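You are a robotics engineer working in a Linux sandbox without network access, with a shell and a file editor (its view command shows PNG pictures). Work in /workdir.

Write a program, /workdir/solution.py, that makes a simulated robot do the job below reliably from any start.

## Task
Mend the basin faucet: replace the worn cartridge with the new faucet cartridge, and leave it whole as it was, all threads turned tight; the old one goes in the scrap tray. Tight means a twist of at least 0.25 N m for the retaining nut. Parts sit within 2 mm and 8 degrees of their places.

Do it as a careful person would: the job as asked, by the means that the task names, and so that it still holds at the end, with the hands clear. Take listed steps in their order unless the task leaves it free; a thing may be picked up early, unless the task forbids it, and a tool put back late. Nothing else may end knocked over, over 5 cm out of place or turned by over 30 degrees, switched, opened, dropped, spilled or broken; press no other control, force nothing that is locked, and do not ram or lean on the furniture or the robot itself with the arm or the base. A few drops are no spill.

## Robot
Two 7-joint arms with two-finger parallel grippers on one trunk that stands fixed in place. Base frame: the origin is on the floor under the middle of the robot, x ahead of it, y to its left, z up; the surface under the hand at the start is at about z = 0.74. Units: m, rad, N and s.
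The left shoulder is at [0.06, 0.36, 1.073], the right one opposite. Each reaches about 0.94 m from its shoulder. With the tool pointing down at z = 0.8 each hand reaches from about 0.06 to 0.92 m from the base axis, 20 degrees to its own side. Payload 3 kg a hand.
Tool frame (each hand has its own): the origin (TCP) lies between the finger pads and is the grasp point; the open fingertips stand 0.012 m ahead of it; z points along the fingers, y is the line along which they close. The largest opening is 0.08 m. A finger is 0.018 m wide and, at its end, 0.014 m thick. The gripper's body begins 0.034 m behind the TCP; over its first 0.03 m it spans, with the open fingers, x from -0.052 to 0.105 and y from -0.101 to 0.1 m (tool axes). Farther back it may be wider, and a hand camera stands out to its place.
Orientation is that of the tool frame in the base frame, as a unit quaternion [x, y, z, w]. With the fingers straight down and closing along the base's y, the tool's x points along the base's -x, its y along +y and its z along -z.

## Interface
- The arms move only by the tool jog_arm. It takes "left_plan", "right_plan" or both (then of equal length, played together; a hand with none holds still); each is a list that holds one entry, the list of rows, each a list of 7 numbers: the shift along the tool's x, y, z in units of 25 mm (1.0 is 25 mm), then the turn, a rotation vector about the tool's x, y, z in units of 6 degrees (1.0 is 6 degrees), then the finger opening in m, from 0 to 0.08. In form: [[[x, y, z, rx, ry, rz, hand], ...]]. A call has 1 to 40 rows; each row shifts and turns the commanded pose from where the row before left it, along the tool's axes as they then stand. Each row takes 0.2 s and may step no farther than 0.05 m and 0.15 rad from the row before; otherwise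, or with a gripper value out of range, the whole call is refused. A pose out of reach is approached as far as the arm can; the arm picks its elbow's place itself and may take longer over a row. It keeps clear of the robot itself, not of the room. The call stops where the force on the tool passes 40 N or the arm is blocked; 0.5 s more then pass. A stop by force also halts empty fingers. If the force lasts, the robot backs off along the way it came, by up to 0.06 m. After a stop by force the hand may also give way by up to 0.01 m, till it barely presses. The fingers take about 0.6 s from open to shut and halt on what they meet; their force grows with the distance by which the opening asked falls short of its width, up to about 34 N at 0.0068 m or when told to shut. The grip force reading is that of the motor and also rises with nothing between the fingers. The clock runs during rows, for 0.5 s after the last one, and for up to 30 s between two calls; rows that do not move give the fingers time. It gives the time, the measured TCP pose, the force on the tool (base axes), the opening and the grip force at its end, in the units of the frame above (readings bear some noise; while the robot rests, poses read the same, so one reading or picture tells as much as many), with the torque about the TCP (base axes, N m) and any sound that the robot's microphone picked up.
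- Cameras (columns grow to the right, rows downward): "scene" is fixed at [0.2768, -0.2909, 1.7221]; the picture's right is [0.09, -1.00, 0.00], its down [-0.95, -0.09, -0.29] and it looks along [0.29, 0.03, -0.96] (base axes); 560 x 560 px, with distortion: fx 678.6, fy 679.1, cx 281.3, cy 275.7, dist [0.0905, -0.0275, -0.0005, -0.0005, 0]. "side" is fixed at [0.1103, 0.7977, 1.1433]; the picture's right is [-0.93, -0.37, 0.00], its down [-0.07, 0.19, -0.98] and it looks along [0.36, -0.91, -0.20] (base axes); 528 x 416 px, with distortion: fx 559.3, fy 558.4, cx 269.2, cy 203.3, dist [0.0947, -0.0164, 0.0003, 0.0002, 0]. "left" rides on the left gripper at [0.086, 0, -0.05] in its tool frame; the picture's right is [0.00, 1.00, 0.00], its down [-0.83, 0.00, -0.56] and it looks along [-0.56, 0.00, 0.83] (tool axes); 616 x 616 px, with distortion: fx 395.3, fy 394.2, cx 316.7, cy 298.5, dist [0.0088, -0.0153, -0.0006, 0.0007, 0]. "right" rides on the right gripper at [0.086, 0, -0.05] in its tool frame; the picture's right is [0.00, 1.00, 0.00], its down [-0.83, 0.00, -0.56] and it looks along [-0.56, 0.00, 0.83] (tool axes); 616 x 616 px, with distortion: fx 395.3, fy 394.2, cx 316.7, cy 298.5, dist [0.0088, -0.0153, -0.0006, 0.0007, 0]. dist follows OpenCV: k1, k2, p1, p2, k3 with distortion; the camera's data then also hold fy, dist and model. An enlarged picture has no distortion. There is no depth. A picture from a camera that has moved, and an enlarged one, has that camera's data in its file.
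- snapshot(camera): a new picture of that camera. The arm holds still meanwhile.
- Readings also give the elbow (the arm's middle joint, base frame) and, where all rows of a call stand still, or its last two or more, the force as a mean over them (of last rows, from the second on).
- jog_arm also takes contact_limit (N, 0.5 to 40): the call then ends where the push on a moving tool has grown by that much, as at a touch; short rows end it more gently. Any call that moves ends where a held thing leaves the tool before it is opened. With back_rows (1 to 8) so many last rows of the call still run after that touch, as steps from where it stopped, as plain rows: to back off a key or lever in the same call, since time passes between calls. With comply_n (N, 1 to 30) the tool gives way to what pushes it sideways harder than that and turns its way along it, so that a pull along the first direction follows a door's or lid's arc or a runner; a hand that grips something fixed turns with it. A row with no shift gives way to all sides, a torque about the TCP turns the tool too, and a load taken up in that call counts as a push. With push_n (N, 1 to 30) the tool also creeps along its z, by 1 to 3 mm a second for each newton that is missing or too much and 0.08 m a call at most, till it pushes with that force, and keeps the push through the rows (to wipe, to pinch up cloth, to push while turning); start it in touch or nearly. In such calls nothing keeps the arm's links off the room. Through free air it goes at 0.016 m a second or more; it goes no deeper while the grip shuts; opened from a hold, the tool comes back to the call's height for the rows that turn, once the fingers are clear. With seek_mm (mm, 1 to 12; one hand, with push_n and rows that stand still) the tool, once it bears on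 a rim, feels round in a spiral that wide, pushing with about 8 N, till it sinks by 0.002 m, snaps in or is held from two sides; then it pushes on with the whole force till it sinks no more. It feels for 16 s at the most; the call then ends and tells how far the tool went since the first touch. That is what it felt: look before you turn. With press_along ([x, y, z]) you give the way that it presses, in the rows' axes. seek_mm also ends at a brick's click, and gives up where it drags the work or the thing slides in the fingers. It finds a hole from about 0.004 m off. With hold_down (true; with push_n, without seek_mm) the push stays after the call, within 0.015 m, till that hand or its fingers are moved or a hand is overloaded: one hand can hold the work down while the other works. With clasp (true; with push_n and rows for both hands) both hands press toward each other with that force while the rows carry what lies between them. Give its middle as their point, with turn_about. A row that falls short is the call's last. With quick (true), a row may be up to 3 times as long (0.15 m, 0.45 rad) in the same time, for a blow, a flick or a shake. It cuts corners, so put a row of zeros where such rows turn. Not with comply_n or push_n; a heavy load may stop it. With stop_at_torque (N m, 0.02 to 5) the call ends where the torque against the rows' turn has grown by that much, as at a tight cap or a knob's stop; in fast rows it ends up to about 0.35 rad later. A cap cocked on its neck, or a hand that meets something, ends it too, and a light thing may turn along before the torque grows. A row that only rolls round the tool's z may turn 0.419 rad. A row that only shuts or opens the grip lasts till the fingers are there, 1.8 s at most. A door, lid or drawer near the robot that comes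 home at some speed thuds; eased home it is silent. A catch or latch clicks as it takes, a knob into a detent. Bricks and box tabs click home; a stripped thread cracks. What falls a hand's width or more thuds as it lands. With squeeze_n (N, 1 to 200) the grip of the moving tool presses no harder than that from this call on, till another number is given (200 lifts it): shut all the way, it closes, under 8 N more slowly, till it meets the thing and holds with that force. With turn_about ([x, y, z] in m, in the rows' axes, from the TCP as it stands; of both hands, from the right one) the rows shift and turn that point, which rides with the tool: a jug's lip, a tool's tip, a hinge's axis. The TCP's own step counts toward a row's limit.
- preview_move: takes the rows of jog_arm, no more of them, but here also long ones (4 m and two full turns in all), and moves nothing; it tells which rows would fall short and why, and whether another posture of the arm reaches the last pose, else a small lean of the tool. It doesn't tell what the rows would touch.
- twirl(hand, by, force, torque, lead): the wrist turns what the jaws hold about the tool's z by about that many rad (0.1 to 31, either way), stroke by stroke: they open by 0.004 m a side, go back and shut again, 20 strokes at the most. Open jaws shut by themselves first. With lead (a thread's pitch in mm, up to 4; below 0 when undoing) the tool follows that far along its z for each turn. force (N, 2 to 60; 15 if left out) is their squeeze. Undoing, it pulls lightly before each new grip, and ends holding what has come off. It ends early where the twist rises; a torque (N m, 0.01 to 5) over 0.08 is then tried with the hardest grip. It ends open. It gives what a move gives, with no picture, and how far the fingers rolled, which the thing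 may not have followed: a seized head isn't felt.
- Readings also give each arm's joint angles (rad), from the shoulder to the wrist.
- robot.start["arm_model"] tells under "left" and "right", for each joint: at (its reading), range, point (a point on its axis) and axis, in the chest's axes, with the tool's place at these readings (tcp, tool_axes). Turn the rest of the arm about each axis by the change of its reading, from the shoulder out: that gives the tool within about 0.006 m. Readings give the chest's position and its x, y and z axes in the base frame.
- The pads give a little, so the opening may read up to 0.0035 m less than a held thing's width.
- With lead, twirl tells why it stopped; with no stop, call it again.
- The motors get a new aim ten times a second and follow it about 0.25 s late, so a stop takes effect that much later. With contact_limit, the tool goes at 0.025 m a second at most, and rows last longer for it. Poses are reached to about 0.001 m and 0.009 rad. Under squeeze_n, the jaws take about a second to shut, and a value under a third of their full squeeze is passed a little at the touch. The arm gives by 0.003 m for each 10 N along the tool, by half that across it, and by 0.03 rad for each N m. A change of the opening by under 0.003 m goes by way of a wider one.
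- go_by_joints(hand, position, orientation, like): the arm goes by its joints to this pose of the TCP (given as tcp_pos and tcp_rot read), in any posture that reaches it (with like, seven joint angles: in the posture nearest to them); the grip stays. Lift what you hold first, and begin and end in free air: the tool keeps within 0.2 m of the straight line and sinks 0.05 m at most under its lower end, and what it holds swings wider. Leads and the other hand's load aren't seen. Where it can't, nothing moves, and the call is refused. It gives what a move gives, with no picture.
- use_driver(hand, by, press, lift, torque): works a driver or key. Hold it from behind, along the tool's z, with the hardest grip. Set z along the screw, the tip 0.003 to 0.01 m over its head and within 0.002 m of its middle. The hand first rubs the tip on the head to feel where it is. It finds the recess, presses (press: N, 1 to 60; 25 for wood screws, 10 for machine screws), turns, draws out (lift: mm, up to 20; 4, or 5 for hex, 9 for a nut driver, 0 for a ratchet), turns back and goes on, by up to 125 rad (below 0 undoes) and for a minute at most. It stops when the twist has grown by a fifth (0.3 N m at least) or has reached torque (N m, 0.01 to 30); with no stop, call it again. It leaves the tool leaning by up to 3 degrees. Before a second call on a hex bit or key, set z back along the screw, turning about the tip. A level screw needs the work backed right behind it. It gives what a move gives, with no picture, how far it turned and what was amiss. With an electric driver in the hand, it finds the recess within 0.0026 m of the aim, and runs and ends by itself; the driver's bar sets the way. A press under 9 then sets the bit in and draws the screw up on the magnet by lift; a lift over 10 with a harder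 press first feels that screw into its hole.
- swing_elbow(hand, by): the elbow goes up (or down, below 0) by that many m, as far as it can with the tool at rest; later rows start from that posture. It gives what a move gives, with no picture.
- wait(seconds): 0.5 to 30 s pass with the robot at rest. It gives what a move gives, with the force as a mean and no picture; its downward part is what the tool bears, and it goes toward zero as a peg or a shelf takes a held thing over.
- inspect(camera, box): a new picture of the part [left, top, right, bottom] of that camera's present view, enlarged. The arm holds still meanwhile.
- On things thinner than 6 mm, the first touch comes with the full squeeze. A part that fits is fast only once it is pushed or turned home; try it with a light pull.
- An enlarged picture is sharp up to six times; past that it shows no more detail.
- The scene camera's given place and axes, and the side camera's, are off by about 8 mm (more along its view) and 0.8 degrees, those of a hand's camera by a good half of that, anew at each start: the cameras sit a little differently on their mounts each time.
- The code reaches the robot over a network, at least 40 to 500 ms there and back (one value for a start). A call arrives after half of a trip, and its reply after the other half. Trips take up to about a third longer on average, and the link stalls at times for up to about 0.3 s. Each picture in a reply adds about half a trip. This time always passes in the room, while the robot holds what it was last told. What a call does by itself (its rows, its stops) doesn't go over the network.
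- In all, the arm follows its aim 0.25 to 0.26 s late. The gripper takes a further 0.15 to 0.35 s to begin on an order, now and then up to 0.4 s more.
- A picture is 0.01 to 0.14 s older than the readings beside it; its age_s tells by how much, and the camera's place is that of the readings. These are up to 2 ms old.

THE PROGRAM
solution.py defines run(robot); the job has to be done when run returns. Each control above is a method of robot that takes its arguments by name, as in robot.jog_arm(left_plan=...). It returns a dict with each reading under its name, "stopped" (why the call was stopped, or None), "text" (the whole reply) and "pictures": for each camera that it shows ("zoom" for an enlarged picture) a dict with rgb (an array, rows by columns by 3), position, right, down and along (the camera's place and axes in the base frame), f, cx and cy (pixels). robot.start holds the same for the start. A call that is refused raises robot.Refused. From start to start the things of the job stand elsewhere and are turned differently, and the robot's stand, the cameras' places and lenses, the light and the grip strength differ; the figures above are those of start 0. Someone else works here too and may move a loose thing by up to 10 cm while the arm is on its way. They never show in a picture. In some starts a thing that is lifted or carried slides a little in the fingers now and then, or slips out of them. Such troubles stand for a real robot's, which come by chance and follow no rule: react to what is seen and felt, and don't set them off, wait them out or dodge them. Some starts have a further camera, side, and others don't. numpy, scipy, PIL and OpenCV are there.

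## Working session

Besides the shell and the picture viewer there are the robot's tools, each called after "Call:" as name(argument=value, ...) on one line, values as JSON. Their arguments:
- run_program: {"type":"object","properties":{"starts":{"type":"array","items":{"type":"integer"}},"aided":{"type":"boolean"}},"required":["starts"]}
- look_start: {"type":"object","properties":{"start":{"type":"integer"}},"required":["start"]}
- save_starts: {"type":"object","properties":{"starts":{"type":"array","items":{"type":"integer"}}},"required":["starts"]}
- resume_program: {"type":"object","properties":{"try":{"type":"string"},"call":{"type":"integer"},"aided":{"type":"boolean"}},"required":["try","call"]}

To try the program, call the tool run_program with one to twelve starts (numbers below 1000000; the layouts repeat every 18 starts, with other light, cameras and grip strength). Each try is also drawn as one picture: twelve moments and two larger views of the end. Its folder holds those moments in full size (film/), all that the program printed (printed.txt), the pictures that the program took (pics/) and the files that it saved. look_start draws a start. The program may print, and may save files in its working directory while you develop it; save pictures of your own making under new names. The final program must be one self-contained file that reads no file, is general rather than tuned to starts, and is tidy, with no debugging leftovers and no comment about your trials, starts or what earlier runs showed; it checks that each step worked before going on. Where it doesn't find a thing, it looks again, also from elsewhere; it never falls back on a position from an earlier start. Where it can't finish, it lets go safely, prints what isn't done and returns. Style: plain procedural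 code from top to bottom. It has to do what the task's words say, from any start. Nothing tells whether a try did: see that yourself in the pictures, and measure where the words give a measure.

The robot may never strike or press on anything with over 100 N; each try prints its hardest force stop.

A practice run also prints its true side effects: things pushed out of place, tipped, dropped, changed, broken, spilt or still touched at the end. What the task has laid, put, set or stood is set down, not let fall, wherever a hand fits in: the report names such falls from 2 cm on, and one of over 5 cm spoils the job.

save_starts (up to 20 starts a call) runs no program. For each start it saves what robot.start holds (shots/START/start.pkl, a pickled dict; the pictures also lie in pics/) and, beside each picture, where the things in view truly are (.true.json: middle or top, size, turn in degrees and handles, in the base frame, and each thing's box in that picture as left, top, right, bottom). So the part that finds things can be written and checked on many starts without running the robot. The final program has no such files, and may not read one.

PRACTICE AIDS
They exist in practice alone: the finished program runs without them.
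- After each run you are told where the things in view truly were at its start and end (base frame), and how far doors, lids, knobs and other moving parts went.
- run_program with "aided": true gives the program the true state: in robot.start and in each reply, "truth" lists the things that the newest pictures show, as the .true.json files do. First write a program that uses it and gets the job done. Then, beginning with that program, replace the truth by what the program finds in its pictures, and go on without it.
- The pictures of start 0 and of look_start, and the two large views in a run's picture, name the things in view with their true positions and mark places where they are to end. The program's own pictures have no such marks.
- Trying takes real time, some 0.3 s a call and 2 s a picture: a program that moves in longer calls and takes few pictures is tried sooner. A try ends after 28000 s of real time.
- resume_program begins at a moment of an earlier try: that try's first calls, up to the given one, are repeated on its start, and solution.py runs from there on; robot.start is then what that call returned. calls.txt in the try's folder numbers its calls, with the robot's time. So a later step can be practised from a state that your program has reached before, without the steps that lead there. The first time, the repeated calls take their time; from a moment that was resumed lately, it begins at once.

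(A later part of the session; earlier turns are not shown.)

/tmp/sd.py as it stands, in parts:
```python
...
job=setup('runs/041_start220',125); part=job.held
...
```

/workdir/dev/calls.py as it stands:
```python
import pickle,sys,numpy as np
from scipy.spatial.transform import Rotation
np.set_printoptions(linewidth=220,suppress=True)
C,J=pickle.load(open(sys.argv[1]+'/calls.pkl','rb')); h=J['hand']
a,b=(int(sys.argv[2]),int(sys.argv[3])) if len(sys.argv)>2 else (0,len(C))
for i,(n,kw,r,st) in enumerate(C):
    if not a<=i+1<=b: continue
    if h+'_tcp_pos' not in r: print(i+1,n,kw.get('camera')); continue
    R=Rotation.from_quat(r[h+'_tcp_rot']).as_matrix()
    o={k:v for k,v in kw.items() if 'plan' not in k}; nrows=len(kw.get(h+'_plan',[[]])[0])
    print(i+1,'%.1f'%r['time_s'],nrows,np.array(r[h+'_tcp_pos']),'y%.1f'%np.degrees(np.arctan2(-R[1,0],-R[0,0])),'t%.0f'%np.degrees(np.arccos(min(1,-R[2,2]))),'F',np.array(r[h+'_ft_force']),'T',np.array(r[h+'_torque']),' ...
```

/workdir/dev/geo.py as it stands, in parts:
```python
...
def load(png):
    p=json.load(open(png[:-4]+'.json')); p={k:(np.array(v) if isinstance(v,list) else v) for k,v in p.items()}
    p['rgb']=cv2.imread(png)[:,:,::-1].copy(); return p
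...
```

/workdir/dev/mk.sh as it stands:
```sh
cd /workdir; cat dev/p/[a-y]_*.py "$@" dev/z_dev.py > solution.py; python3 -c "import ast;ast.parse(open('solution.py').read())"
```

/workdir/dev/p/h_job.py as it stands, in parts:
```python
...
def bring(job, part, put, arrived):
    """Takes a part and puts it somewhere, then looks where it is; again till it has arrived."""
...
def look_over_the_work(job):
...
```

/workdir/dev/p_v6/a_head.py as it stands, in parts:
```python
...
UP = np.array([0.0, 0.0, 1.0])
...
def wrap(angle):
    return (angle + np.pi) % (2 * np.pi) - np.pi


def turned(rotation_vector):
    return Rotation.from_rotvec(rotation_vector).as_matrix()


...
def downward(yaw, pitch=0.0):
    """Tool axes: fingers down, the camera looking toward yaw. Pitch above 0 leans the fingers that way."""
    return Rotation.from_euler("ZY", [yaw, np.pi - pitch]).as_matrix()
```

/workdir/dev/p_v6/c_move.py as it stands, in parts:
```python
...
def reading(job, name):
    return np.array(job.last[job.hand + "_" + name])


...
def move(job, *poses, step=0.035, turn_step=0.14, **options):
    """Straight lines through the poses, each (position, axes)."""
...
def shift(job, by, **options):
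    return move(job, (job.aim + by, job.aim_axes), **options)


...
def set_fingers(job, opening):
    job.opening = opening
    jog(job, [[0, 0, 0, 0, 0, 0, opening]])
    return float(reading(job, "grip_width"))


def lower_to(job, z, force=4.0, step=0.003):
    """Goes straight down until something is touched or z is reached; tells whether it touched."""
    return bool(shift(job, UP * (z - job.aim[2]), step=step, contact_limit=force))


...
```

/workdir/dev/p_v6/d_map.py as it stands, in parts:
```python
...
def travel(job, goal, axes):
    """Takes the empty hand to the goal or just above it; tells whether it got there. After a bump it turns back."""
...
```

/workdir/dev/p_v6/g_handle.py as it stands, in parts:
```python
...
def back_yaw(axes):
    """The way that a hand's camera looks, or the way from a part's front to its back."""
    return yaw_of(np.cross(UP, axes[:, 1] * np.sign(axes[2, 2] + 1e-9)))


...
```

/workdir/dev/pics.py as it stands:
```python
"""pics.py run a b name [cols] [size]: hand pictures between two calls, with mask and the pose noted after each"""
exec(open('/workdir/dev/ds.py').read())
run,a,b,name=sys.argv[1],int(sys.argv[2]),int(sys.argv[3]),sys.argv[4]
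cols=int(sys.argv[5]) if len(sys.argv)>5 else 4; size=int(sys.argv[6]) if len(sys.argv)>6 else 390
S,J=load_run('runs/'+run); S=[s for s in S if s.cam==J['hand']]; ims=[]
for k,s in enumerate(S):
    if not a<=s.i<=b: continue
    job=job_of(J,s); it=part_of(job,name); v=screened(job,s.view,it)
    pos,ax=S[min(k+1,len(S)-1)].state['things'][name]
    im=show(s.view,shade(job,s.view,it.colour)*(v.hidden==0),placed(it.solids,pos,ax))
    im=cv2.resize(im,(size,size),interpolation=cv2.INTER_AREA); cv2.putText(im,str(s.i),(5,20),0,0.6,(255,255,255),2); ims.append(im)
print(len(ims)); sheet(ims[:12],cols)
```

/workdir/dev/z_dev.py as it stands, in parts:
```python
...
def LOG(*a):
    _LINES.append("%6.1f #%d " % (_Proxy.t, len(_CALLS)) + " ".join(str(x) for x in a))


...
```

View /workdir/runs/043_start226/film.png

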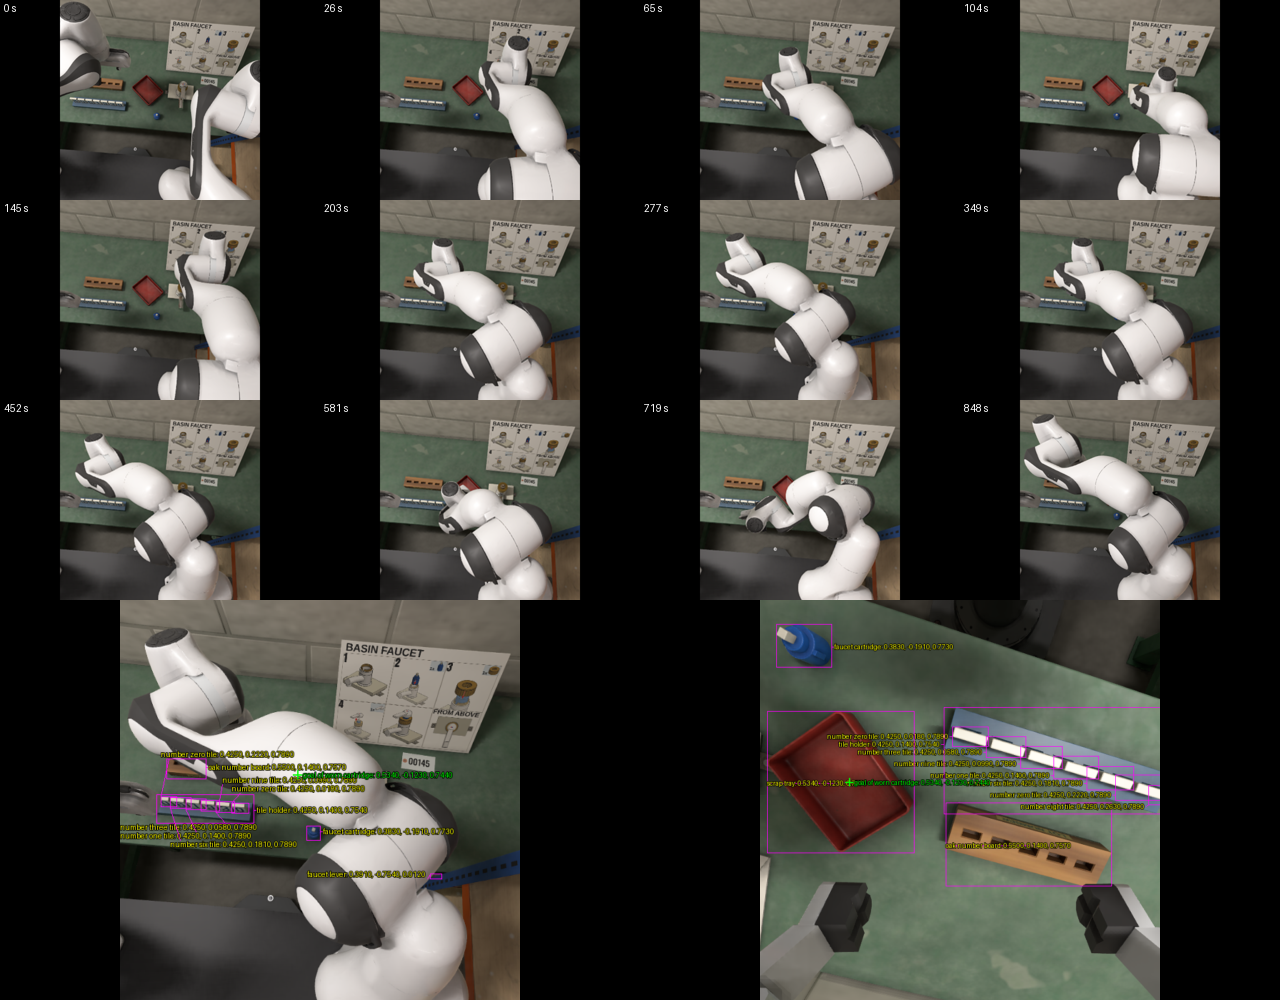

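```bash
cd /workdir && python dev/calls.py runs/043_start226 36 61 | cut -c1-250; python dev/pics.py 043_start226 42 58 snapshot 4 400
```

```text
36 78.8 8 [ 0.5394 -0.3183  0.8706] y-0.2 t0 F [-0.3 -0.2 -0.1] T [ 0.03 -0.01  0.02] w 0.064 E [ 0.19 -0.36  1.37] {'contact_limit': 5} 
37 81.0 1 [ 0.5396 -0.3201  0.8704] y-0.3 t0 F [-3.9 -5.3  2.7] T [ 0.17  0.01 -0.14] w 0.0413 E [ 0.19 -0.36  1.37]  
38 83.0 6 [ 0.5409 -0.3185  0.8949] y0.2 t0 F [ 0.3  0.2 -1.3] T [ 0.   -0.02  0.01] w 0.0413 E [ 0.18 -0.36  1.38]  
39 preview_move None
40 96.6 0 [ 0.5398 -0.319   0.8953] y-0.3 t0 F [-0.8  0.7 -1.5] T [-0.02 -0.05 -0.02] w 0.0414 E [ 0.18 -0.35  1.38] {'hand': 'right', 'position': [0.5400318051745011, -0.319120320708252, 0.894910554226385], 'like': [0.14334967926785053, 0.1061301628
41 103.9 23 [ 0.4885 -0.3817  0.8595] y46.7 t0 F [-0.2  0.6  0. ] T [ 0.01 -0.01 -0.01] w 0.0414 E [ 0.17 -0.36  1.38] {'contact_limit': 8} 
42 110.7 22 [ 0.4678 -0.4077  0.769 ] y66.4 t0 F [-0.6 -0.7 -1.1] T [ 0.   -0.01  0.01] w 0.0414 E [ 0.24 -0.38  1.35] {'contact_limit': 8} 
43 snapshot right
44 inspect right
45 114.8 9 [ 0.4677 -0.4079  0.7523] y66.4 t0 F [-0.2  0.2 -0.9] T [-0.02  0.    0.01] w 0.0414 E [ 0.26 -0.38  1.33] {'contact_limit': 4.0} 
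46 116.3 1 [ 0.4678 -0.4079  0.7523] y66.4 t0 F [0.2 0.2 2. ] T [0.03 0.04 0.01] w 0.0638 E [ 0.26 -0.38  1.33]  
47 118.5 7 [ 0.4681 -0.4088  0.7961] y66.4 t0 F [ 0.1 -0.9 -1.7] T [ 0.   -0.03  0.03] w 0.0634 E [ 0.22 -0.38  1.36]  
48 122.2 14 [ 0.5196 -0.369   0.9234] y36.2 t20 F [ 0.7 -0.2 -0.2] T [ 0.01 -0.02 -0.03] w 0.0799 E [ 0.18 -0.36  1.38]  
49 snapshot right
50 128.6 11 [ 0.484  -0.3004  0.9922] y16.1 t20 F [ 0.3 -0.3 -0.2] T [-0.01  0.07  0.01] w 0.0799 E [ 0.12 -0.35  1.39]  
51 snapshot right
52 134.4 10 [ 0.4805 -0.1039  0.9951] y16.1 t20 F [-1.   0.1  0.2] T [ 0.02 -0.03  0.  ] w 0.0799 E [ 0.17 -0.31  1.38]  
53 snapshot right
54 144.5 13 [ 0.4793 -0.4001  0.9938] y16.1 t20 F [-1.   1.2  0.2] T [ 0.03 -0.02  0.  ] w 0.0799 E [ 0.12 -0.36  1.39]  
55 snapshot right
56 149.2 14 [ 0.612  -0.1016  0.9937] y16.2 t20 F [-0.1  0.4 -0.1] T [-0.01  0.01 -0.03] w 0.0799 E [ 0.27 -0.3   1.32]  
57 snapshot right
58 159.0 14 [0.4774 0.0249 0.924 ] y16.1 t20 F [-0.2  0.6  0.2] T [ 0.   -0.01 -0.03] w 0.0799 E [ 0.24 -0.26  1.33]  
59 snapshot right
60 snapshot right
61 inspect rightTraceback (most recent call last):
  File "/workdir/dev/pics.py", line 8, in <module>
    job=job_of(J,s); it=part_of(job,name); v=screened(job,s.view,it)
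                        ~~~~~~~^^^^^^^^^^
  File "<string>", line 28, in part_of
IndexError: list index out of range
```

```bash
cd /workdir && cat dev/pics.py; python dev/calls.py runs/043_start233 40 50 | cut -c1-250
```

```text
"""pics.py run a b name [cols] [size]: hand pictures between two calls, with mask and the pose noted after each"""
exec(open('/workdir/dev/ds.py').read())
run,a,b,name=sys.argv[1],int(sys.argv[2]),int(sys.argv[3]),sys.argv[4]
cols=int(sys.argv[5]) if len(sys.argv)>5 else 4; size=int(sys.argv[6]) if len(sys.argv)>6 else 390
S,J=load_run('runs/'+run); S=[s for s in S if s.cam==J['hand']]; ims=[]
for k,s in enumerate(S):
    if not a<=s.i<=b: continue
    job=job_of(J,s); it=part_of(job,name); v=screened(job,s.view,it)
    pos,ax=S[min(k+1,len(S)-1)].state['things'][name]
    im=show(s.view,shade(job,s.view,it.colour)*(v.hidden==0),placed(it.solids,pos,ax))
    im=cv2.resize(im,(size,size),interpolation=cv2.INTER_AREA); cv2.putText(im,str(s.i),(5,20),0,0.6,(255,255,255),2); ims.append(im)
print(len(ims)); sheet(ims[:12],cols)
40 112.3 23 [ 0.4795 -0.2604  0.8596] y-43.5 t0 F [ 0.1 -0.2 -0.8] T [-0.01  0.01 -0.01] w 0.0417 E [ 0.17 -0.34  1.38] {'contact_limit': 8} 
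41 119.2 22 [ 0.4515 -0.2322  0.7701] y-62.9 t0 F [ 0.  -0.7 -1.2] T [0.   0.01 0.03] w 0.0417 E [ 0.24 -0.31  1.34] {'contact_limit': 8} 
42 snapshot right
43 inspect right
44 124.1 9 [ 0.4528 -0.2316  0.7526] y-62.9 t0 F [-0.2 -0.2 -0.5] T [-0.01  0.01 -0.06] w 0.0417 E [ 0.25 -0.31  1.33] {'contact_limit': 4.0} stopped in row 9 (right hand): the force on the tool changed by as muc
45 125.7 1 [ 0.4525 -0.2317  0.7526] y-62.9 t0 F [1.1 0.9 0.3] T [-0.01 -0.01 -0.02] w 0.0637 E [ 0.25 -0.3   1.33]  stopped in row 1 (right hand): the force on the tool passed its limit 
46 128.0 7 [ 0.4511 -0.2323  0.7963] y-62.9 t0 F [-0.8 -0.7 -0.1] T [ 0.01 -0.03 -0.03] w 0.0637 E [ 0.21 -0.32  1.36]  
47 131.9 15 [ 0.5121 -0.2554  0.9219] y-23.0 t20 F [-0.1  0.4  0. ] T [ 0.01 -0.02 -0.02] w 0.0797 E [ 0.18 -0.34  1.38]  
48 snapshot right
49 snapshot right
50 inspect right
```

```bash
cd /workdir && ls runs/043_start226/pics | head -40; ls runs/043_start226/film; sed -n 40,52p runs/043_start226/calls.txt | cut -c1-200; python - <<'E'
import pickle
C,J=pickle.load(open('runs/043_start226/calls.pkl','rb'))
for i in (44,45,46,47,48,49):
    n,kw,r,st=C[i-1]
    print(i,n,[l for l in r['text'].split('\n') if not l.startswith('left') and 'joint' not in l and 'chest' not in l][:14])
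    for t in r.get('truth') or []:
        if 'lever' in t['name']: print(t)
E
```

```text
000_left.json
000_left.png
000_right.json
000_right.png
000_scene.json
000_scene.png
000_side.json
000_side.png
001_zoom.json
001_zoom.png
007_right.json
007_right.png
010_right.json
010_right.png
012_right.json
012_right.png
015_right.json
015_right.png
017_right.json
017_right.png
020_right.json
020_right.png
026_right.json
026_right.png
029_right.json
029_right.png
032_right.json
032_right.png
033_right.json
033_right.png
034_zoom.json
034_zoom.png
037_right.json
037_right.png
038_right.json
038_right.png
039_zoom.json
039_zoom.png
056_right.json
056_right.png
00_0s.png
01_26s.png
02_65s.png
03_104s.png
04_145s.png
05_203s.png
06_277s.png
07_349s.png
08_452s.png
09_581s.png
10_719s.png
11_848s.png
40 96.6 s go_by_joints
41 103.9 s jog_arm
42 110.7 s jog_arm
43 111.0 s snapshot
44 111.7 s inspect
45 114.8 s jog_arm
46 116.3 s jog_arm
47 118.5 s jog_arm
48 122.2 s jog_arm
49 122.5 s snapshot
50 128.6 s jog_arm
51 128.9 s snapshot
52 134.4 s jog_arm
44 inspect ['2.75 times; it has an f, cx and cy of its own']
{'name': 'faucet lever', 'centre': [0.455, -0.436, 0.778], 'size': [0.042, 0.104, 0.031], 'yaw': -23.0, 'tilt': 0, 'foot_top_z': [0.762, 0.794]}
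45 jog_arm ['time_s: 114.8', 'right_tcp_pos: [0.4677, -0.4079, 0.7523]', 'right_tcp_rot: [-0.548, 0.837, 0.0, 0.0]', 'right_ft_force: [-0.2, 0.2, -0.9]', 'right_torque: [-0.02, 0.0, 0.01]', 'right_grip_width: 0.0414', 'right_grip_force: 34.8', 'right_elbow: [0.2567, -0.3824, 1.3296]']
{'name': 'faucet lever', 'centre': [0.456, -0.436, 0.762], 'size': [0.042, 0.104, 0.031], 'yaw': -23.0, 'tilt': 0, 'foot_top_z': [0.746, 0.777]}
46 jog_arm ['time_s: 116.3', 'right_tcp_pos: [0.4678, -0.4079, 0.7523]', 'right_tcp_rot: [-0.548, 0.837, 0.0, 0.0]', 'right_ft_force: [0.2, 0.2, 2.0]', 'right_mean force: [-0.17, -0.11, 2.35]', 'right_torque: [0.03, 0.04, 0.01]', 'right_grip_width: 0.0638', 'right_grip_force: 0.0', 'right_elbow: [0.2579, -0.3823, 1.3335]']
{'name': 'faucet lever', 'centre': [0.445, -0.431, 0.762], 'size': [0.042, 0.104, 0.031], 'yaw': -23.0, 'tilt': 3, 'foot_top_z': [0.745, 0.779]}
47 jog_arm ['time_s: 118.5', 'right_tcp_pos: [0.4681, -0.4088, 0.7961]', 'right_tcp_rot: [-0.548, 0.837, 0.0, 0.0]', 'right_ft_force: [0.1, -0.9, -1.7]', 'right_torque: [0.0, -0.03, 0.03]', 'right_grip_width: 0.0634', 'right_grip_force: 0.1', 'right_elbow: [0.2172, -0.3789, 1.3597]']
{'name': 'faucet lever', 'centre': [0.446, -0.432, 0.806], 'size': [0.042, 0.104, 0.031], 'yaw': -23.0, 'tilt': 3, 'foot_top_z': [0.789, 0.823]}
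48 jog_arm ['time_s: 122.2', 'right_tcp_pos: [0.5196, -0.369, 0.9234]', 'right_tcp_rot: [-0.306, 0.936, -0.052, -0.165]', 'right_ft_force: [0.7, -0.2, -0.2]', 'right_torque: [0.01, -0.02, -0.03]', 'right_grip_width: 0.0799', 'right_grip_force: 0.0', 'right_elbow: [0.1762, -0.359, 1.377]', 'heard: thud, thud']
{'name': 'faucet lever', 'centre': [0.419, -0.75, 0.018], 'size': [0.042, 0.104, 0.031], 'yaw': -172.0, 'tilt': 109, 'foot_top_z': [-0.01, 0.046]}
49 snapshot ['taken']
{'name': 'faucet lever', 'centre': [0.391, -0.754, 0.012], 'size': [0.042, 0.104, 0.031], 'yaw': 177.0, 'tilt': 175, 'foot_top_z': [-0.008, 0.032]}
```

```bash
cd /workdir && grep -H FORCE runs/0[1-4]*/log.txt | grep "row 1 " | cut -c1-120; cat > /tmp/rel.py <<'E'
import pickle,sys,glob,numpy as np
np.set_printoptions(linewidth=200,suppress=True,precision=4)
for f in sorted(glob.glob('runs/0[2-4]*/calls.pkl')):
    try: C,J=pickle.load(open(f,'rb'))
    except Exception as e: continue
    h=J.get('hand')
    prev=None
    for i,c in enumerate(C):
        n,kw,r=c[:3]
        if n!='jog_arm' or h+'_plan' not in kw: continue
        rows=np.array(kw[h+'_plan'][0]); w=r[h+'_grip_width']
        if prev is not None and len(rows)==1 and prev[h+'_grip_force']>15 and w>prev[h+'_grip_width']+0.008:
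            tr=lambda r:{t['name']:t for t in r.get('truth') or [] if 'centre' in t}
            a,b=tr(prev),tr(r)
            pw=prev[h+'_grip_width']
            name='faucet lever' if 0.039<pw<0.044 else 'retaining nut' if pw>0.05 else None
            if name in a and name in b:
                d=np.array(b[name]['centre'])-a[name]['centre']
                if np.hypot(*d[:2])>0.0035 or r['stopped']:
                    print(f[5:17],i+1,name,'w',pw,'z',prev[h+'_tcp_pos'][2],'c',a[name]['centre'][2],'d',d,'tilt',a[name]['tilt'],b[name]['tilt'],(r['stopped'] or '')[30:70])
        prev=r
E
python /tmp/rel.py | cut -c1-170
```

```text
runs/033_start6/log.txt:  37.2 #21 FORCE stopped in row 1 (right hand): the force on the tool passed its limit at 52 N (
runs/039_start215/log.txt: 361.9 #174 FORCE stopped in row 1 (right hand): the force on the tool passed its limit at 40 
runs/043_start233/log.txt: 125.7 #45 FORCE stopped in row 1 (right hand): the force on the tool passed its limit at 40 N
022_start13/ 41 faucet lever w 0.0414 z 0.7534 c 0.755 d [-0.009  0.003  0.001] tilt 3 0 
022_start5/c 274 faucet lever w 0.0412 z 0.7522 c 0.756 d [ 0.01  -0.001  0.   ] tilt 0 0 
031_start6/c 122 retaining nut w 0.0526 z 0.7857 c 0.784 d [ 0.01   0.01  -0.018] tilt 106 90 
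035_start0/c 68 faucet lever w 0.0418 z 0.7662 c 0.76 d [-0.019 -0.002 -0.008] tilt 111 175 
035_start0/c 88 faucet lever w 0.0417 z 0.7658 c 0.761 d [-0.018 -0.003 -0.009] tilt 111 175 
035_start0/c 108 faucet lever w 0.0418 z 0.7671 c 0.761 d [-0.02   0.    -0.009] tilt 111 175 
035_start0/c 172 faucet lever w 0.041 z 0.7575 c 0.767 d [ 0.004 -0.011 -0.014] tilt 12 27 
035_start14/ 117 faucet lever w 0.0411 z 0.7564 c 0.766 d [-0.006 -0.007 -0.01 ] tilt 6 24 
036_start204 44 faucet lever w 0.0419 z 0.7532 c 0.764 d [-0.005  0.003 -0.008] tilt 0 0 
036_start207 43 faucet lever w 0.0416 z 0.7526 c 0.764 d [-0.006 -0.001 -0.013] tilt 0 21 
036_start207 64 faucet lever w 0.0422 z 0.7602 c 0.753 d [ 0.    -0.005  0.003] tilt 18 0 
039_start210 86 faucet lever w 0.0423 z 0.7616 c 0.762 d [-0.001 -0.004 -0.005] tilt 89 91 
039_start211 128 faucet lever w 0.0404 z 0.7629 c 0.772 d [-0.007 -0.01  -0.015] tilt 22 50 
039_start214 199 retaining nut w 0.0533 z 0.7664 c 0.767 d [-0.003  0.01   0.   ] tilt 88 90 
039_start214 218 retaining nut w 0.0532 z 0.7632 c 0.764 d [-0.006  0.    -0.012] tilt 10 0 
039_start215 120 retaining nut w 0.0535 z 0.7659 c 0.767 d [ 0.003 -0.008  0.   ] tilt 88 90 
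041_start218 91 faucet lever w 0.0417 z 0.7612 c 0.761 d [ 0.001  0.004 -0.004] tilt 93 91 
041_start218 392 retaining nut w 0.0521 z 0.7579 c 0.759 d [-0.003 -0.004 -0.007] tilt 16 0 
041_start219 116 faucet lever w 0.0417 z 0.7608 c 0.762 d [-0.004  0.003 -0.005] tilt 88 95 
041_start219 135 faucet lever w 0.0403 z 0.7567 c 0.763 d [-0.008  0.001 -0.01 ] tilt 22 33 
041_start219 383 retaining nut w 0.0534 z 0.7674 c 0.767 d [-0.008 -0.001  0.   ] tilt 88 90 
042_start219 155 retaining nut w 0.0533 z 0.7658 c 0.767 d [ 0.003 -0.002  0.   ] tilt 89 90 
042_start220 251 faucet lever w 0.0413 z 0.7608 c 0.762 d [-0.006  0.001 -0.007] tilt 89 93 
042_start220 272 faucet lever w 0.0403 z 0.7561 c 0.763 d [-0.005 -0.006 -0.009] tilt 13 28 
042_start221 438 retaining nut w 0.0535 z 0.7683 c 0.767 d [-0.009  0.001  0.   ] tilt 90 90 
042_start223 420 retaining nut w 0.0539 z 0.8557 c 0.85 d [-0.127 -0.087 -0.52 ] tilt 178 51 
043_start226 46 faucet lever w 0.0414 z 0.7523 c 0.762 d [-0.011  0.005  0.   ] tilt 0 3 
043_start227 44 faucet lever w 0.0414 z 0.7523 c 0.763 d [-0.004  0.002 -0.007] tilt 0 0 
043_start233 45 faucet lever w 0.0417 z 0.7526 c 0.764 d [ 0.005  0.002 -0.008] tilt 0 0  the force on the tool passed its limit 
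```

```bash
cd /workdir && python - <<'E'
import pickle,cv2,numpy as np
C,J=pickle.load(open('runs/043_start226/calls.pkl','rb'))
ims=[]
for i in (43,44):
    p=list(C[i-1][2]['pictures'].values())[0]
    ims.append(cv2.resize(cv2.imdecode(p['rgb'],1)[...,::-1],(616,616)))
cv2.imwrite('/tmp/m.png',np.hstack(ims))
E
```

```text
(no output)
```

View /tmp/m.png

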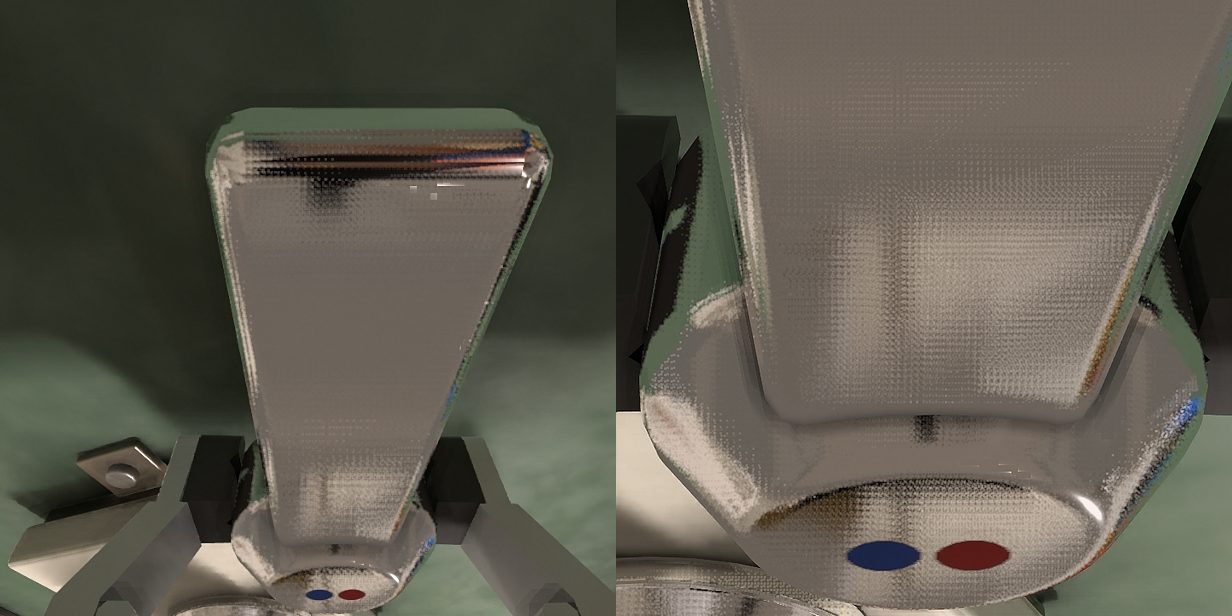

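```bash
cd /workdir && cat > dev/x_stick.py <<'E'


def _lever_truth(job):
    for t in job.last.get("truth") or []:
        if t["name"] == "faucet lever":
            axes = turned(UP * np.radians(t["yaw"] - 90))
            return np.array(t["centre"]) - axes @ [0.031, 0, 0.0157], axes, t["tilt"]


def mend_faucet(job):
    look_over_the_work(job)
    bring(job, job.lever, park, is_parked)
    home, home_yaw = job.lever.position.copy(), back_yaw(job.lever.axes)
    rng = np.random.default_rng(1)
    job.opening = 0.064
    travel(job, home + 0.04 * UP, downward(home_yaw))
    for k in range(200):
        job.last = dict(job.last, **{"truth": job.robot.snapshot(camera=job.hand)["truth"]}) if k == 0 else job.last
        t = _lever_truth(job)
        if t is None or t[2] > 5 or np.linalg.norm(t[0] - home) > 0.04:
            LOG("LOST", t)
            return
        squeeze = [0.008, 0.003][k % 2]
        off = [0, 15][k // 2 % 2]
        yaw = back_yaw(t[1]) + np.radians(off)
        job.opening = 0.064
        move(job, (t[0] * [1, 1, 0] + UP * (job.table + 0.0145), downward(yaw)), step=0.006)
        set_fingers(job, 0.042 - squeeze)
        w, f = reading(job, "grip_width"), reading(job, "grip_force")
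        t1 = _lever_truth(job)
        dyaw = wrap(home_yaw - back_yaw(t1[1]))
        move(job, (job.aim + 0.01 * UP, job.aim_axes), (np.r_[home[:2], job.table + 0.0155], turned(UP * dyaw) @ job.aim_axes), step=0.006)
        a = _lever_truth(job)
        set_fingers(job, 0.064)
        b = _lever_truth(job)
        if a is None or b is None:
            LOG("LOST2")
            return
        LOG("REL", squeeze, off, w, f, ((b[0] - a[0]) @ job.aim_axes * 1000).round(1), a[2], b[2], job.last["stopped"])
E
sh dev/mk.sh dev/x_stick.py
```

```text
(no output)
```

Call:
run_program(starts=[226], aided=true)

```text
start 226: the program ran to its end; ended at 1362 s after 860 calls; force stops 0; side effects: none; picture: runs/044_start226/film.png
truly, at the start (base frame, m): faucet cartridge middle [0.383, -0.191, 0.773], turned 162.0 degrees; retaining nut middle [0.54, -0.32, 0.839], turned -90.0 degrees; faucet lever middle [0.509, -0.32, 0.88], turned -90.0 degrees; worn cartridge middle [0.538, -0.32, 0.843], turned -90.0 degrees; scrap tray top [0.534, -0.123, 0.744], turned 48.0 degrees; number zero tile middle [0.425, 0.017, 0.789], turned -90.0 degrees; number three tile middle [0.425, 0.058, 0.789], turned -90.0 degrees; number nine tile middle [0.425, 0.099, 0.789], turned -90.0 degrees; number one tile middle [0.425, 0.14, 0.789], turned -90.0 degrees; number six tile middle [0.425, 0.181, 0.789], turned -90.0 degrees; oak number board middle [0.55, 0.14, 0.757], turned -90.0 degrees; tile holder middle [0.425, 0.14, 0.754], turned -90.0 degrees; number zero tile middle [0.425, 0.222, 0.789], turned -90.0 degrees; scrap tray middle [0.534, -0.123, 0.757], turned 48.0 degrees; measuring jug middle [0.12, -0.773, 1.02], turned 180.0 degrees; number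 eight tile middle [0.425, 0.263, 0.789], turned -90.0 degrees
truly, at the end (base frame, m): faucet cartridge middle [0.383, -0.191, 0.773], turned 162.0 degrees; retaining nut middle [0.54, -0.32, 0.839], turned -90.0 degrees; faucet lever middle [0.453, -0.435, 0.756], turned -25.0 degrees; worn cartridge middle [0.538, -0.32, 0.843], turned -90.0 degrees; scrap tray top [0.534, -0.123, 0.744], turned 48.0 degrees; leaflet middle [0.777, -0.431, 0.873], turned -91.0 degrees; number one tile middle [0.425, 0.14, 0.789], turned -90.0 degrees; number six tile middle [0.425, 0.181, 0.789], turned -90.0 degrees; number nine tile middle [0.425, 0.099, 0.789], turned -90.0 degrees; number zero tile middle [0.425, 0.222, 0.789], turned -90.0 degrees; number three tile middle [0.425, 0.058, 0.789], turned -90.0 degrees; number eight tile middle [0.425, 0.263, 0.789], turned -90.0 degrees; scrap tray middle [0.534, -0.123, 0.757], turned 48.0 degrees; number zero tile middle [0.425, 0.017, 0.789], turned -90.0 degrees; tile holder middle [0.425, 0.14, 0.754], turned -90.0 degrees
```

```bash
cd /workdir; cat > /tmp/st.py <<'E'
import re,sys,collections,numpy as np
for run in sys.argv[1:]:
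    D=collections.defaultdict(list)
    for l in open(run+'/log.txt'):
        m=re.search(r'REL (\S+) (\S+) (\S+) (\S+) \[(.*)\] (\d+) (\d+) (.*)',l)
        if m: D[m[1],m[2]].append([float(m[3]),float(m[4]),*map(float,m[5].split()),int(m[7]),m[8]!='None'])
        elif 'LOST' in l: print(l[:100].strip())
    for k,v in sorted(D.items()):
        v=np.array(v); print(k,len(v),'w %.4f f %.1f'%(v[:,0].mean(),v[:,1].mean()),'|dy|>1.5:',np.sort(np.abs(v[:,3])[np.abs(v[:,3])>1.5]),'stops',v[:,6].sum())
E
python /tmp/st.py runs/044_start226
```

```text
('0.003', '0') 50 w 0.0417 f 14.2 |dy|>1.5: [] stops 0.0
('0.003', '15') 50 w 0.0403 f 10.6 |dy|>1.5: [] stops 0.0
('0.008', '0') 50 w 0.0414 f 34.6 |dy|>1.5: [] stops 0.0
('0.008', '15') 50 w 0.0401 f 34.6 |dy|>1.5: [] stops 0.0
```

```bash
cd /workdir && cat > /tmp/rel.py <<'E'
import pickle,sys,glob,numpy as np
from scipy.spatial.transform import Rotation
np.set_printoptions(linewidth=200,suppress=True,precision=4)
rows_=[]
for f in sorted(glob.glob('runs/0[2-4]*/calls.pkl')):
    if '044_' in f: continue
    try: C,J=pickle.load(open(f,'rb'))
    except Exception as e: continue
    h=J.get('hand')
    prev=None
    for i,c in enumerate(C):
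        n,kw,r=c[:3]
        if n!='jog_arm' or h+'_plan' not in kw: continue
        rows=np.array(kw[h+'_plan'][0]); w=r[h+'_grip_width']
        if prev is not None and len(rows)==1 and prev[h+'_grip_force']>15 and w>prev[h+'_grip_width']+0.008:
            tr=lambda r:{t['name']:t for t in r.get('truth') or [] if 'centre' in t}
            a,b=tr(prev),tr(r)
            pw=prev[h+'_grip_width']
            name='faucet lever' if 0.039<pw<0.044 else None
            if name in a and name in b and a[name]['tilt']<6 and prev[h+'_tcp_pos'][2]<0.78:
                R=Rotation.from_quat(r[h+'_tcp_rot']).as_matrix()
                d=(np.array(b[name]['centre'])-a[name]['centre'])@R*1000
                z=prev[h+'_tcp_pos'][2]
                rows_.append((z,'%s %d w%.1f tip%.1f hold%.1f dy%.0f dz%.0f t%d>%d F%.0f,%.0f %s'%(f[5:17].replace('start',''),i+1,pw*1000,(z-.752)*1000,(z-a[name]['centre'][2]+.0157)*1000,d[1],d[2],a[name]['tilt'],b[name]['tilt'],prev[h+'_ft_force'][2],r[h+'_ft_force'][2],'STOP' if r['stopped'] else '')))
        prev=r
L=[s for z,s in sorted(rows_)]
for i in range(0,len(L),2): print(' | '.join(L[i:i+2]))
E
python /tmp/rel.py; python dev/calls.py runs/022_start5 268 278 | cut -c1-200;  python dev/calls.py runs/039_start215 171 176 | cut -c1-200
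```

```text
043_232 44 w41.5 tip0.1 hold5.8 dy-0 dz6 t0>0 F-1,1  | 022_5/c 274 w41.2 tip0.2 hold11.9 dy-10 dz-0 t0>0 F1,0 
026_1/c 42 w41.6 tip0.3 hold6.0 dy-1 dz6 t1>0 F-1,-0  | 026_5/c 44 w41.9 tip0.3 hold5.0 dy-1 dz7 t0>0 F-0,1 
026_7/c 43 w41.4 tip0.3 hold5.0 dy1 dz7 t0>0 F0,-0  | 043_226 46 w41.4 tip0.3 hold6.0 dy12 dz0 t0>3 F-1,2 
043_227 44 w41.4 tip0.3 hold5.0 dy4 dz7 t0>0 F-2,0  | 026_2/c 43 w41.4 tip0.4 hold4.1 dy-1 dz8 t0>0 F0,1 
026_8/c 42 w41.8 tip0.4 hold5.1 dy-0 dz7 t0>0 F-1,0  | 026_9/c 43 w41.8 tip0.4 hold4.1 dy-2 dz8 t0>0 F-2,1 
043_231 44 w41.6 tip0.4 hold4.1 dy-1 dz8 t1>0 F-1,0  | 036_206 43 w41.7 tip0.5 hold5.2 dy1 dz7 t0>0 F-1,0 
032_6/c 36 w41.9 tip0.6 hold4.3 dy-1 dz8 t0>0 F0,-0  | 036_207 43 w41.6 tip0.6 hold4.3 dy5 dz13 t0>21 F-1,-1 
043_233 45 w41.7 tip0.6 hold4.3 dy5 dz8 t0>0 F-0,0 STOP | 036_200 44 w41.6 tip0.7 hold5.4 dy1 dz7 t0>0 F-2,-0 
043_225 44 w41.5 tip0.7 hold4.4 dy-0 dz8 t0>0 F-2,1  | 043_234 43 w41.4 tip0.7 hold5.4 dy-0 dz7 t0>0 F-1,0 
043_235 44 w41.8 tip0.7 hold4.4 dy0 dz8 t0>0 F-2,1  | 036_201 43 w41.7 tip0.8 hold5.5 dy1 dz7 t0>0 F-2,0 
036_202 44 w41.6 tip0.9 hold4.6 dy-0 dz8 t0>0 F-1,0  | 036_205 43 w41.7 tip0.9 hold3.6 dy0 dz9 t0>0 F-1,-0 
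043_230 44 w41.5 tip1.0 hold4.7 dy-1 dz8 t0>0 F-1,1  | 043_236 44 w41.8 tip1.0 hold4.7 dy1 dz8 t1>0 F-1,-0 
022_4/c 41 w41.5 tip1.1 hold12.8 dy0 dz0 t0>0 F-1,0  | 022_9/c 41 w41.6 tip1.1 hold12.8 dy0 dz0 t0>0 F1,-0 
039_213 44 w41.6 tip1.1 hold5.8 dy-0 dz7 t0>0 F-1,0  | 039_214 43 w41.5 tip1.1 hold5.8 dy0 dz7 t1>0 F-2,0 
022_10/ 41 w41.5 tip1.2 hold12.9 dy1 dz0 t0>0 F-1,0  | 036_204 44 w41.9 tip1.2 hold4.9 dy6 dz8 t0>0 F-1,-1 
039_209 43 w41.8 tip1.2 hold3.9 dy1 dz9 t0>0 F-1,0  | 036_203 44 w41.7 tip1.3 hold5.0 dy0 dz8 t0>0 F-1,-0 
022_13/ 41 w41.4 tip1.4 hold14.1 dy9 dz-1 t3>0 F-0,-0  | 043_228 44 w41.8 tip1.4 hold5.1 dy0 dz8 t0>0 F-0,-1 
022_1/c 40 w41.5 tip1.5 hold13.2 dy-1 dz-0 t0>0 F0,0  | 022_3/c 228 w41.6 tip1.5 hold13.2 dy0 dz0 t0>0 F0,0 
022_3/c 207 w41.8 tip1.6 hold13.3 dy0 dz0 t0>0 F0,-0  | 043_229 43 w41.4 tip1.7 hold5.4 dy-1 dz8 t0>0 F-1,-0 
036_208 44 w41.5 tip1.9 hold5.6 dy-1 dz8 t0>0 F-2,-1  | 022_9/c 226 w41.4 tip2.0 hold13.7 dy0 dz0 t0>0 F-1,-0 
022_5/c 42 w41.2 tip2.2 hold13.9 dy0 dz0 t0>0 F-0,-0  | 022_10/ 231 w41.4 tip2.3 hold14.0 dy0 dz0 t0>0 F-1,-0 
021_0/c 41 w41.5 tip2.6 hold15.3 dy-0 dz-1 t2>0 F-0,-0  | 022_3/c 40 w41.5 tip2.6 hold13.3 dy-0 dz1 t0>0 F-2,0 
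022_5/c 251 w41.4 tip2.6 hold15.3 dy-0 dz-1 t1>0 F-1,0  | 022_7/c 41 w41.7 tip2.7 hold14.4 dy0 dz0 t0>0 F-0,-0 
022_8/c 221 w41.4 tip2.7 hold15.4 dy-0 dz-1 t1>0 F-0,-0  | 039_212 60 w41.8 tip2.9 hold7.6 dy-1 dz7 t5>0 F-1,1 
022_8/c 39 w41.1 tip3.1 hold14.8 dy0 dz0 t0>0 F-1,-0  | 022_4/c 206 w41.3 tip3.6 hold16.3 dy1 dz-1 t3>0 F-0,0 
022_4/c 229 w41.8 tip3.8 hold16.5 dy0 dz-1 t4>0 F-1,0  | 022_10/ 208 w41.3 tip4.6 hold17.3 dy1 dz-1 t5>0 F-0,-0 
042_223 319 w40.8 tip6.9 hold15.6 dy-2 dz3 t4>0 F0,-0  | 043_230 243 w41.1 tip7.5 hold17.2 dy1 dz2 t3>0 F-1,-0 
268 snapshot right
269 inspect right
270 633.3 2 [ 0.5901 -0.3216  0.9092] y-0.2 t0 F [-1.1 -0.6 -0.6] T [ 0.   -0.01  0.02] w 0.0412 E [ 0.2  -0.35  1.37]  
271 651.0 40 [ 0.5082 -0.4158  0.7833] y75.7 t0 F [-0.1 -0.6 -1. ] T [ 0.01 -0.01  0.01] w 0.0412 E [ 0.24 -0.38  1.34]  
272 652.3 2 [ 0.5094 -0.4149  0.7715] y75.8 t0 F [ 0.   0.9 -1. ] T [0.   0.03 0.01] w 0.0412 E [ 0.26 -0.39  1.34]  
273 654.9 12 [ 0.5098 -0.4162  0.7522] y75.7 t0 F [-1.   0.7  0.7] T [ 0.03 -0.01 -0.01] w 0.0412 E [ 0.27 -0.39  1.32] {'contact_limit': 4.0} stopped in row 9 (right hand): the force on the tool chan
274 656.4 1 [ 0.5091 -0.4159  0.7524] y75.7 t0 F [-0.5 -0.4  0.5] T [0.02 0.01 0.04] w 0.0634 E [ 0.27 -0.39  1.32]  
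275 658.4 6 [ 0.5102 -0.4163  0.782 ] y75.7 t0 F [-0.2 -0.1 -0.4] T [-0.03  0.03 -0.01] w 0.0634 E [ 0.25 -0.38  1.34]  
276 662.5 16 [ 0.5622 -0.3782  0.9238] y36.3 t20 F [-0.6 -0.2 -0.5] T [ 0.01 -0.01  0.  ] w 0.0798 E [ 0.21 -0.36  1.36]  
277 snapshot right
278 snapshot right
171 snapshot right
172 358.2 1 [ 0.5504 -0.26    0.855 ] y88.5 t0 F [-0.5  0.1  1.5] T [-0.03 -0.01 -0.03] w 0.0313 E [ 0.19 -0.24  1.35]  
173 360.7 9 [ 0.5494 -0.2597  0.8219] y88.5 t0 F [-0.8 -0.6  0.2] T [ 0.02  0.   -0.02] w 0.0313 E [ 0.21 -0.22  1.33] {'contact_limit': 5} 
174 361.9 1 [ 0.5495 -0.2596  0.8228] y88.5 t0 F [-0.7  0.5  0.3] T [ 0.   -0.01 -0.01] w 0.021 E [ 0.21 -0.22  1.33]  stopped in row 1 (right hand): the force on the tool passed its limit 
175 363.0 1 [ 0.5493 -0.2596  0.8226] y88.5 t0 F [-0.3  0.1  1.7] T [ 0.03 -0.02  0.02] w 0.0307 E [ 0.21 -0.22  1.33]  
176 367.3 18 [ 0.6103 -0.2414  0.9227] y16.1 t20 F [-0.2 -0.2  0.5] T [ 0.01  0.02 -0.02] w 0.0794 E [ 0.23 -0.18  1.29]  
```

```bash
cd /workdir && python - <<'E'
s=open('dev/x_stick.py').read()
s=s.replace('''        squeeze = [0.008, 0.003][k % 2]
        off = [0, 15][k // 2 % 2]
''','''        squeeze, off, tip = 0.008, 0, [0.0, 0.001][k % 2]
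''').replace('range(200)','range(120)').replace('job.table + 0.0145','job.table + 0.0135')
s=s.replace('''        a = _lever_truth(job)
''','''        lower_to(job, job.table + 0.012 + tip, step=0.002)
        a = _lever_truth(job)
''').replace('LOG("REL", squeeze, off,','LOG("REL", tip, off,').replace('''        if a is None or b''','''        shift(job, 0.004 * UP)
        if a is None or b''')
open('dev/x_stick.py','w').write(s)
E
sh dev/mk.sh dev/x_stick.py
```

```text
(no output)
```

Call:
run_program(starts=[226], aided=true)

```text
start 226: the program ran to its end; ended at 1203 s after 781 calls; force stops 3, the hardest at 40 N; side effects: none; picture: runs/045_start226/film.png
truly, at the start (base frame, m): faucet cartridge middle [0.383, -0.191, 0.773], turned 162.0 degrees; retaining nut middle [0.54, -0.32, 0.839], turned -90.0 degrees; faucet lever middle [0.509, -0.32, 0.88], turned -90.0 degrees; worn cartridge middle [0.538, -0.32, 0.843], turned -90.0 degrees; scrap tray top [0.534, -0.123, 0.744], turned 48.0 degrees; number zero tile middle [0.425, 0.017, 0.789], turned -90.0 degrees; number three tile middle [0.425, 0.058, 0.789], turned -90.0 degrees; number nine tile middle [0.425, 0.099, 0.789], turned -90.0 degrees; number one tile middle [0.425, 0.14, 0.789], turned -90.0 degrees; number six tile middle [0.425, 0.181, 0.789], turned -90.0 degrees; oak number board middle [0.55, 0.14, 0.757], turned -90.0 degrees; tile holder middle [0.425, 0.14, 0.754], turned -90.0 degrees; number zero tile middle [0.425, 0.222, 0.789], turned -90.0 degrees; scrap tray middle [0.534, -0.123, 0.757], turned 48.0 degrees; measuring jug middle [0.12, -0.773, 1.02], turned 180.0 degrees; number eight tile middle [0.425, 0.263, 0.789], turned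 -90.0 degrees
truly, at the end (base frame, m): faucet cartridge middle [0.383, -0.191, 0.773], turned 162.0 degrees; retaining nut middle [0.54, -0.32, 0.839], turned -90.0 degrees; faucet lever middle [0.461, -0.436, 0.756], turned -22.0 degrees; worn cartridge middle [0.538, -0.32, 0.843], turned -90.0 degrees; scrap tray top [0.534, -0.123, 0.744], turned 48.0 degrees; leaflet middle [0.777, -0.431, 0.873], turned -91.0 degrees; number one tile middle [0.425, 0.14, 0.789], turned -90.0 degrees; number six tile middle [0.425, 0.181, 0.789], turned -90.0 degrees; number nine tile middle [0.425, 0.099, 0.789], turned -90.0 degrees; number zero tile middle [0.425, 0.222, 0.789], turned -90.0 degrees; number three tile middle [0.425, 0.058, 0.789], turned -90.0 degrees; number eight tile middle [0.425, 0.263, 0.789], turned -90.0 degrees; scrap tray middle [0.534, -0.123, 0.757], turned 48.0 degrees; number zero tile middle [0.425, 0.017, 0.789], turned -90.0 degrees; tile holder middle [0.425, 0.14, 0.754], turned -90.0 degrees
```

```bash
cd /workdir; python /tmp/st.py runs/045_start226; grep -c . runs/045_start226/log.txt
```

```text
('0.0', '0') 60 w 0.0414 f 34.6 |dy|>1.5: [] stops 0.0
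('0.001', '0') 60 w 0.0415 f 34.6 |dy|>1.5: [] stops 0.0
405
```

```bash
cd /workdir && grep -n FORCE runs/045_start226/log.txt | cut -c1-130; for n in $(grep FORCE runs/045_start226/log.txt | sed 's/.*#\([0-9]*\).*/\1/'); do python dev/calls.py runs/045_start226 $((n-3)) $((n+1)) | cut -c1-170; echo; done; grep -v "REL\|TEXT" runs/045_start226/log.txt | tail -5 | cut -c1-150; grep TEXT runs/045_start226/log.txt | cut -c15-100 | sed 's/^[0-9 ]*//' | sort | uniq -c | sort -rn | head
```

```text
13: 193.9 #87 FORCE stopped in row 1 (right hand): the force on the tool passed its limit at 40 N (t
20: 246.4 #123 FORCE stopped in row 1 (right hand): the force on the tool passed its limit at 40 N (t
362:1145.2 #743 FORCE stopped in row 1 (right hand): the force on the tool passed its limit at 40 N (t
84 189.2 1 [ 0.4735 -0.4089  0.7526] y68.1 t0 F [ 0.2 -0.7 -0.2] T [0.01 0.04 0.01] w 0.0412 E [ 0.26 -0.39  1.33]  
85 190.8 4 [ 0.4734 -0.4093  0.7539] y69.0 t0 F [-0.1  0.6 -1.6] T [ 0.02 -0.04  0.01] w 0.0412 E [ 0.26 -0.39  1.33]  
86 192.3 2 [ 0.4733 -0.4082  0.7526] y69.0 t0 F [-0.5 -1.  -0.8] T [ 0.05 -0.01 -0.02] w 0.0412 E [ 0.25 -0.39  1.33] {'contact_limit': 4.0} stopped in row 2 (right hand)
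87 193.9 1 [ 0.4733 -0.4082  0.7526] y69.0 t0 F [-0.3  0.7  0.3] T [-0.01  0.01  0.02] w 0.0646 E [ 0.25 -0.39  1.33]  stopped in row 1 (right hand): the force on the too
88 194.9 1 [ 0.4733 -0.4085  0.7576] y69.0 t0 F [-0.4 -0.3 -0.7] T [ 0.01 -0.02  0.  ] w 0.0643 E [ 0.26 -0.39  1.34]  

120 242.1 1 [ 0.4727 -0.409   0.753 ] y68.2 t0 F [-0.9  0.6  0.1] T [ 0.03 -0.02 -0.01] w 0.0414 E [ 0.26 -0.39  1.33]  
121 243.8 4 [ 0.4727 -0.4075  0.7562] y68.2 t0 F [ 0.   0.5 -1.3] T [ 0.03 -0.02  0.02] w 0.0414 E [ 0.25 -0.39  1.33]  
122 245.0 2 [ 0.4717 -0.4079  0.7528] y68.2 t0 F [ 0.2  1.1 -1.1] T [ 0.   -0.03  0.02] w 0.0414 E [ 0.26 -0.39  1.33] {'contact_limit': 4.0} 
123 246.4 1 [ 0.4719 -0.4078  0.7524] y68.2 t0 F [-0.2 -0.2  1.2] T [-0.01  0.   -0.02] w 0.0646 E [ 0.26 -0.39  1.33]  stopped in row 1 (right hand): the force on the to
124 247.9 1 [ 0.4718 -0.4078  0.7557] y68.2 t0 F [ 0.1  0.5 -0.5] T [-0.05  0.01  0.  ] w 0.0646 E [ 0.25 -0.39  1.33]  

740 1141.4 2 [ 0.4732 -0.4079  0.7535] y67.3 t0 F [ 1.1  1.  -1.3] T [-0.03  0.   -0.02] w 0.0417 E [ 0.25 -0.41  1.33] {'contact_limit': 4.0} 
741 1142.9 1 [ 0.4733 -0.4078  0.7536] y67.3 t0 F [0.9 0.8 0.8] T [-0.02 -0.01 -0.01] w 0.0648 E [ 0.25 -0.41  1.33]  
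742 1143.9 1 [ 0.4734 -0.408   0.7583] y67.3 t0 F [0.2 0.4 0.5] T [ 0.01 -0.03  0.  ] w 0.0648 E [ 0.25 -0.41  1.33]  
743 1145.2 1 [ 0.4737 -0.4072  0.7524] y67.6 t0 F [-2.   0.2  2.2] T [ 0.01 -0.06  0.01] w 0.0641 E [ 0.26 -0.41  1.33]  stopped in row 1 (right hand): the force on the t
744 1147.7 1 [ 0.4735 -0.4072  0.7525] y67.6 t0 F [-0.8  0.6  0.3] T [ 0.03 -0.02  0.01] w 0.0415 E [ 0.26 -0.41  1.33]  

1193.6 #776 ELBOW [0.2513, -0.4125, 1.3297]
1195.1 #777 ELBOW [0.2513, -0.4125, 1.3297]
1196.1 #778 ELBOW [0.2503, -0.4133, 1.3334]
1197.8 #779 ELBOW [0.2503, -0.4133, 1.3334]
1202.4 #781 END
      1 T ['heard: pop']
```

```bash
cd /workdir && cat > /tmp/stick1.py <<'E'
import numpy as np
def run(robot):
    def go(rows, **k):
        r = robot.jog_arm(right_plan=[rows], **k)
        t = [t for t in r["truth"] if t["name"] == "faucet lever"]
        print(r["right_tcp_pos"], r["right_grip_width"], r["right_ft_force"], t and (t[0]["centre"], t[0]["tilt"]), (r["stopped"] or "")[:70])
    go([[0, 0, 0, 0, 0, 0, 0.0634]])
    go([[0, 0, -0.4, 0, 0, 0, 0.0634]] * 2)
E
cp /tmp/stick1.py solution.py
```

```text
(no output)
```

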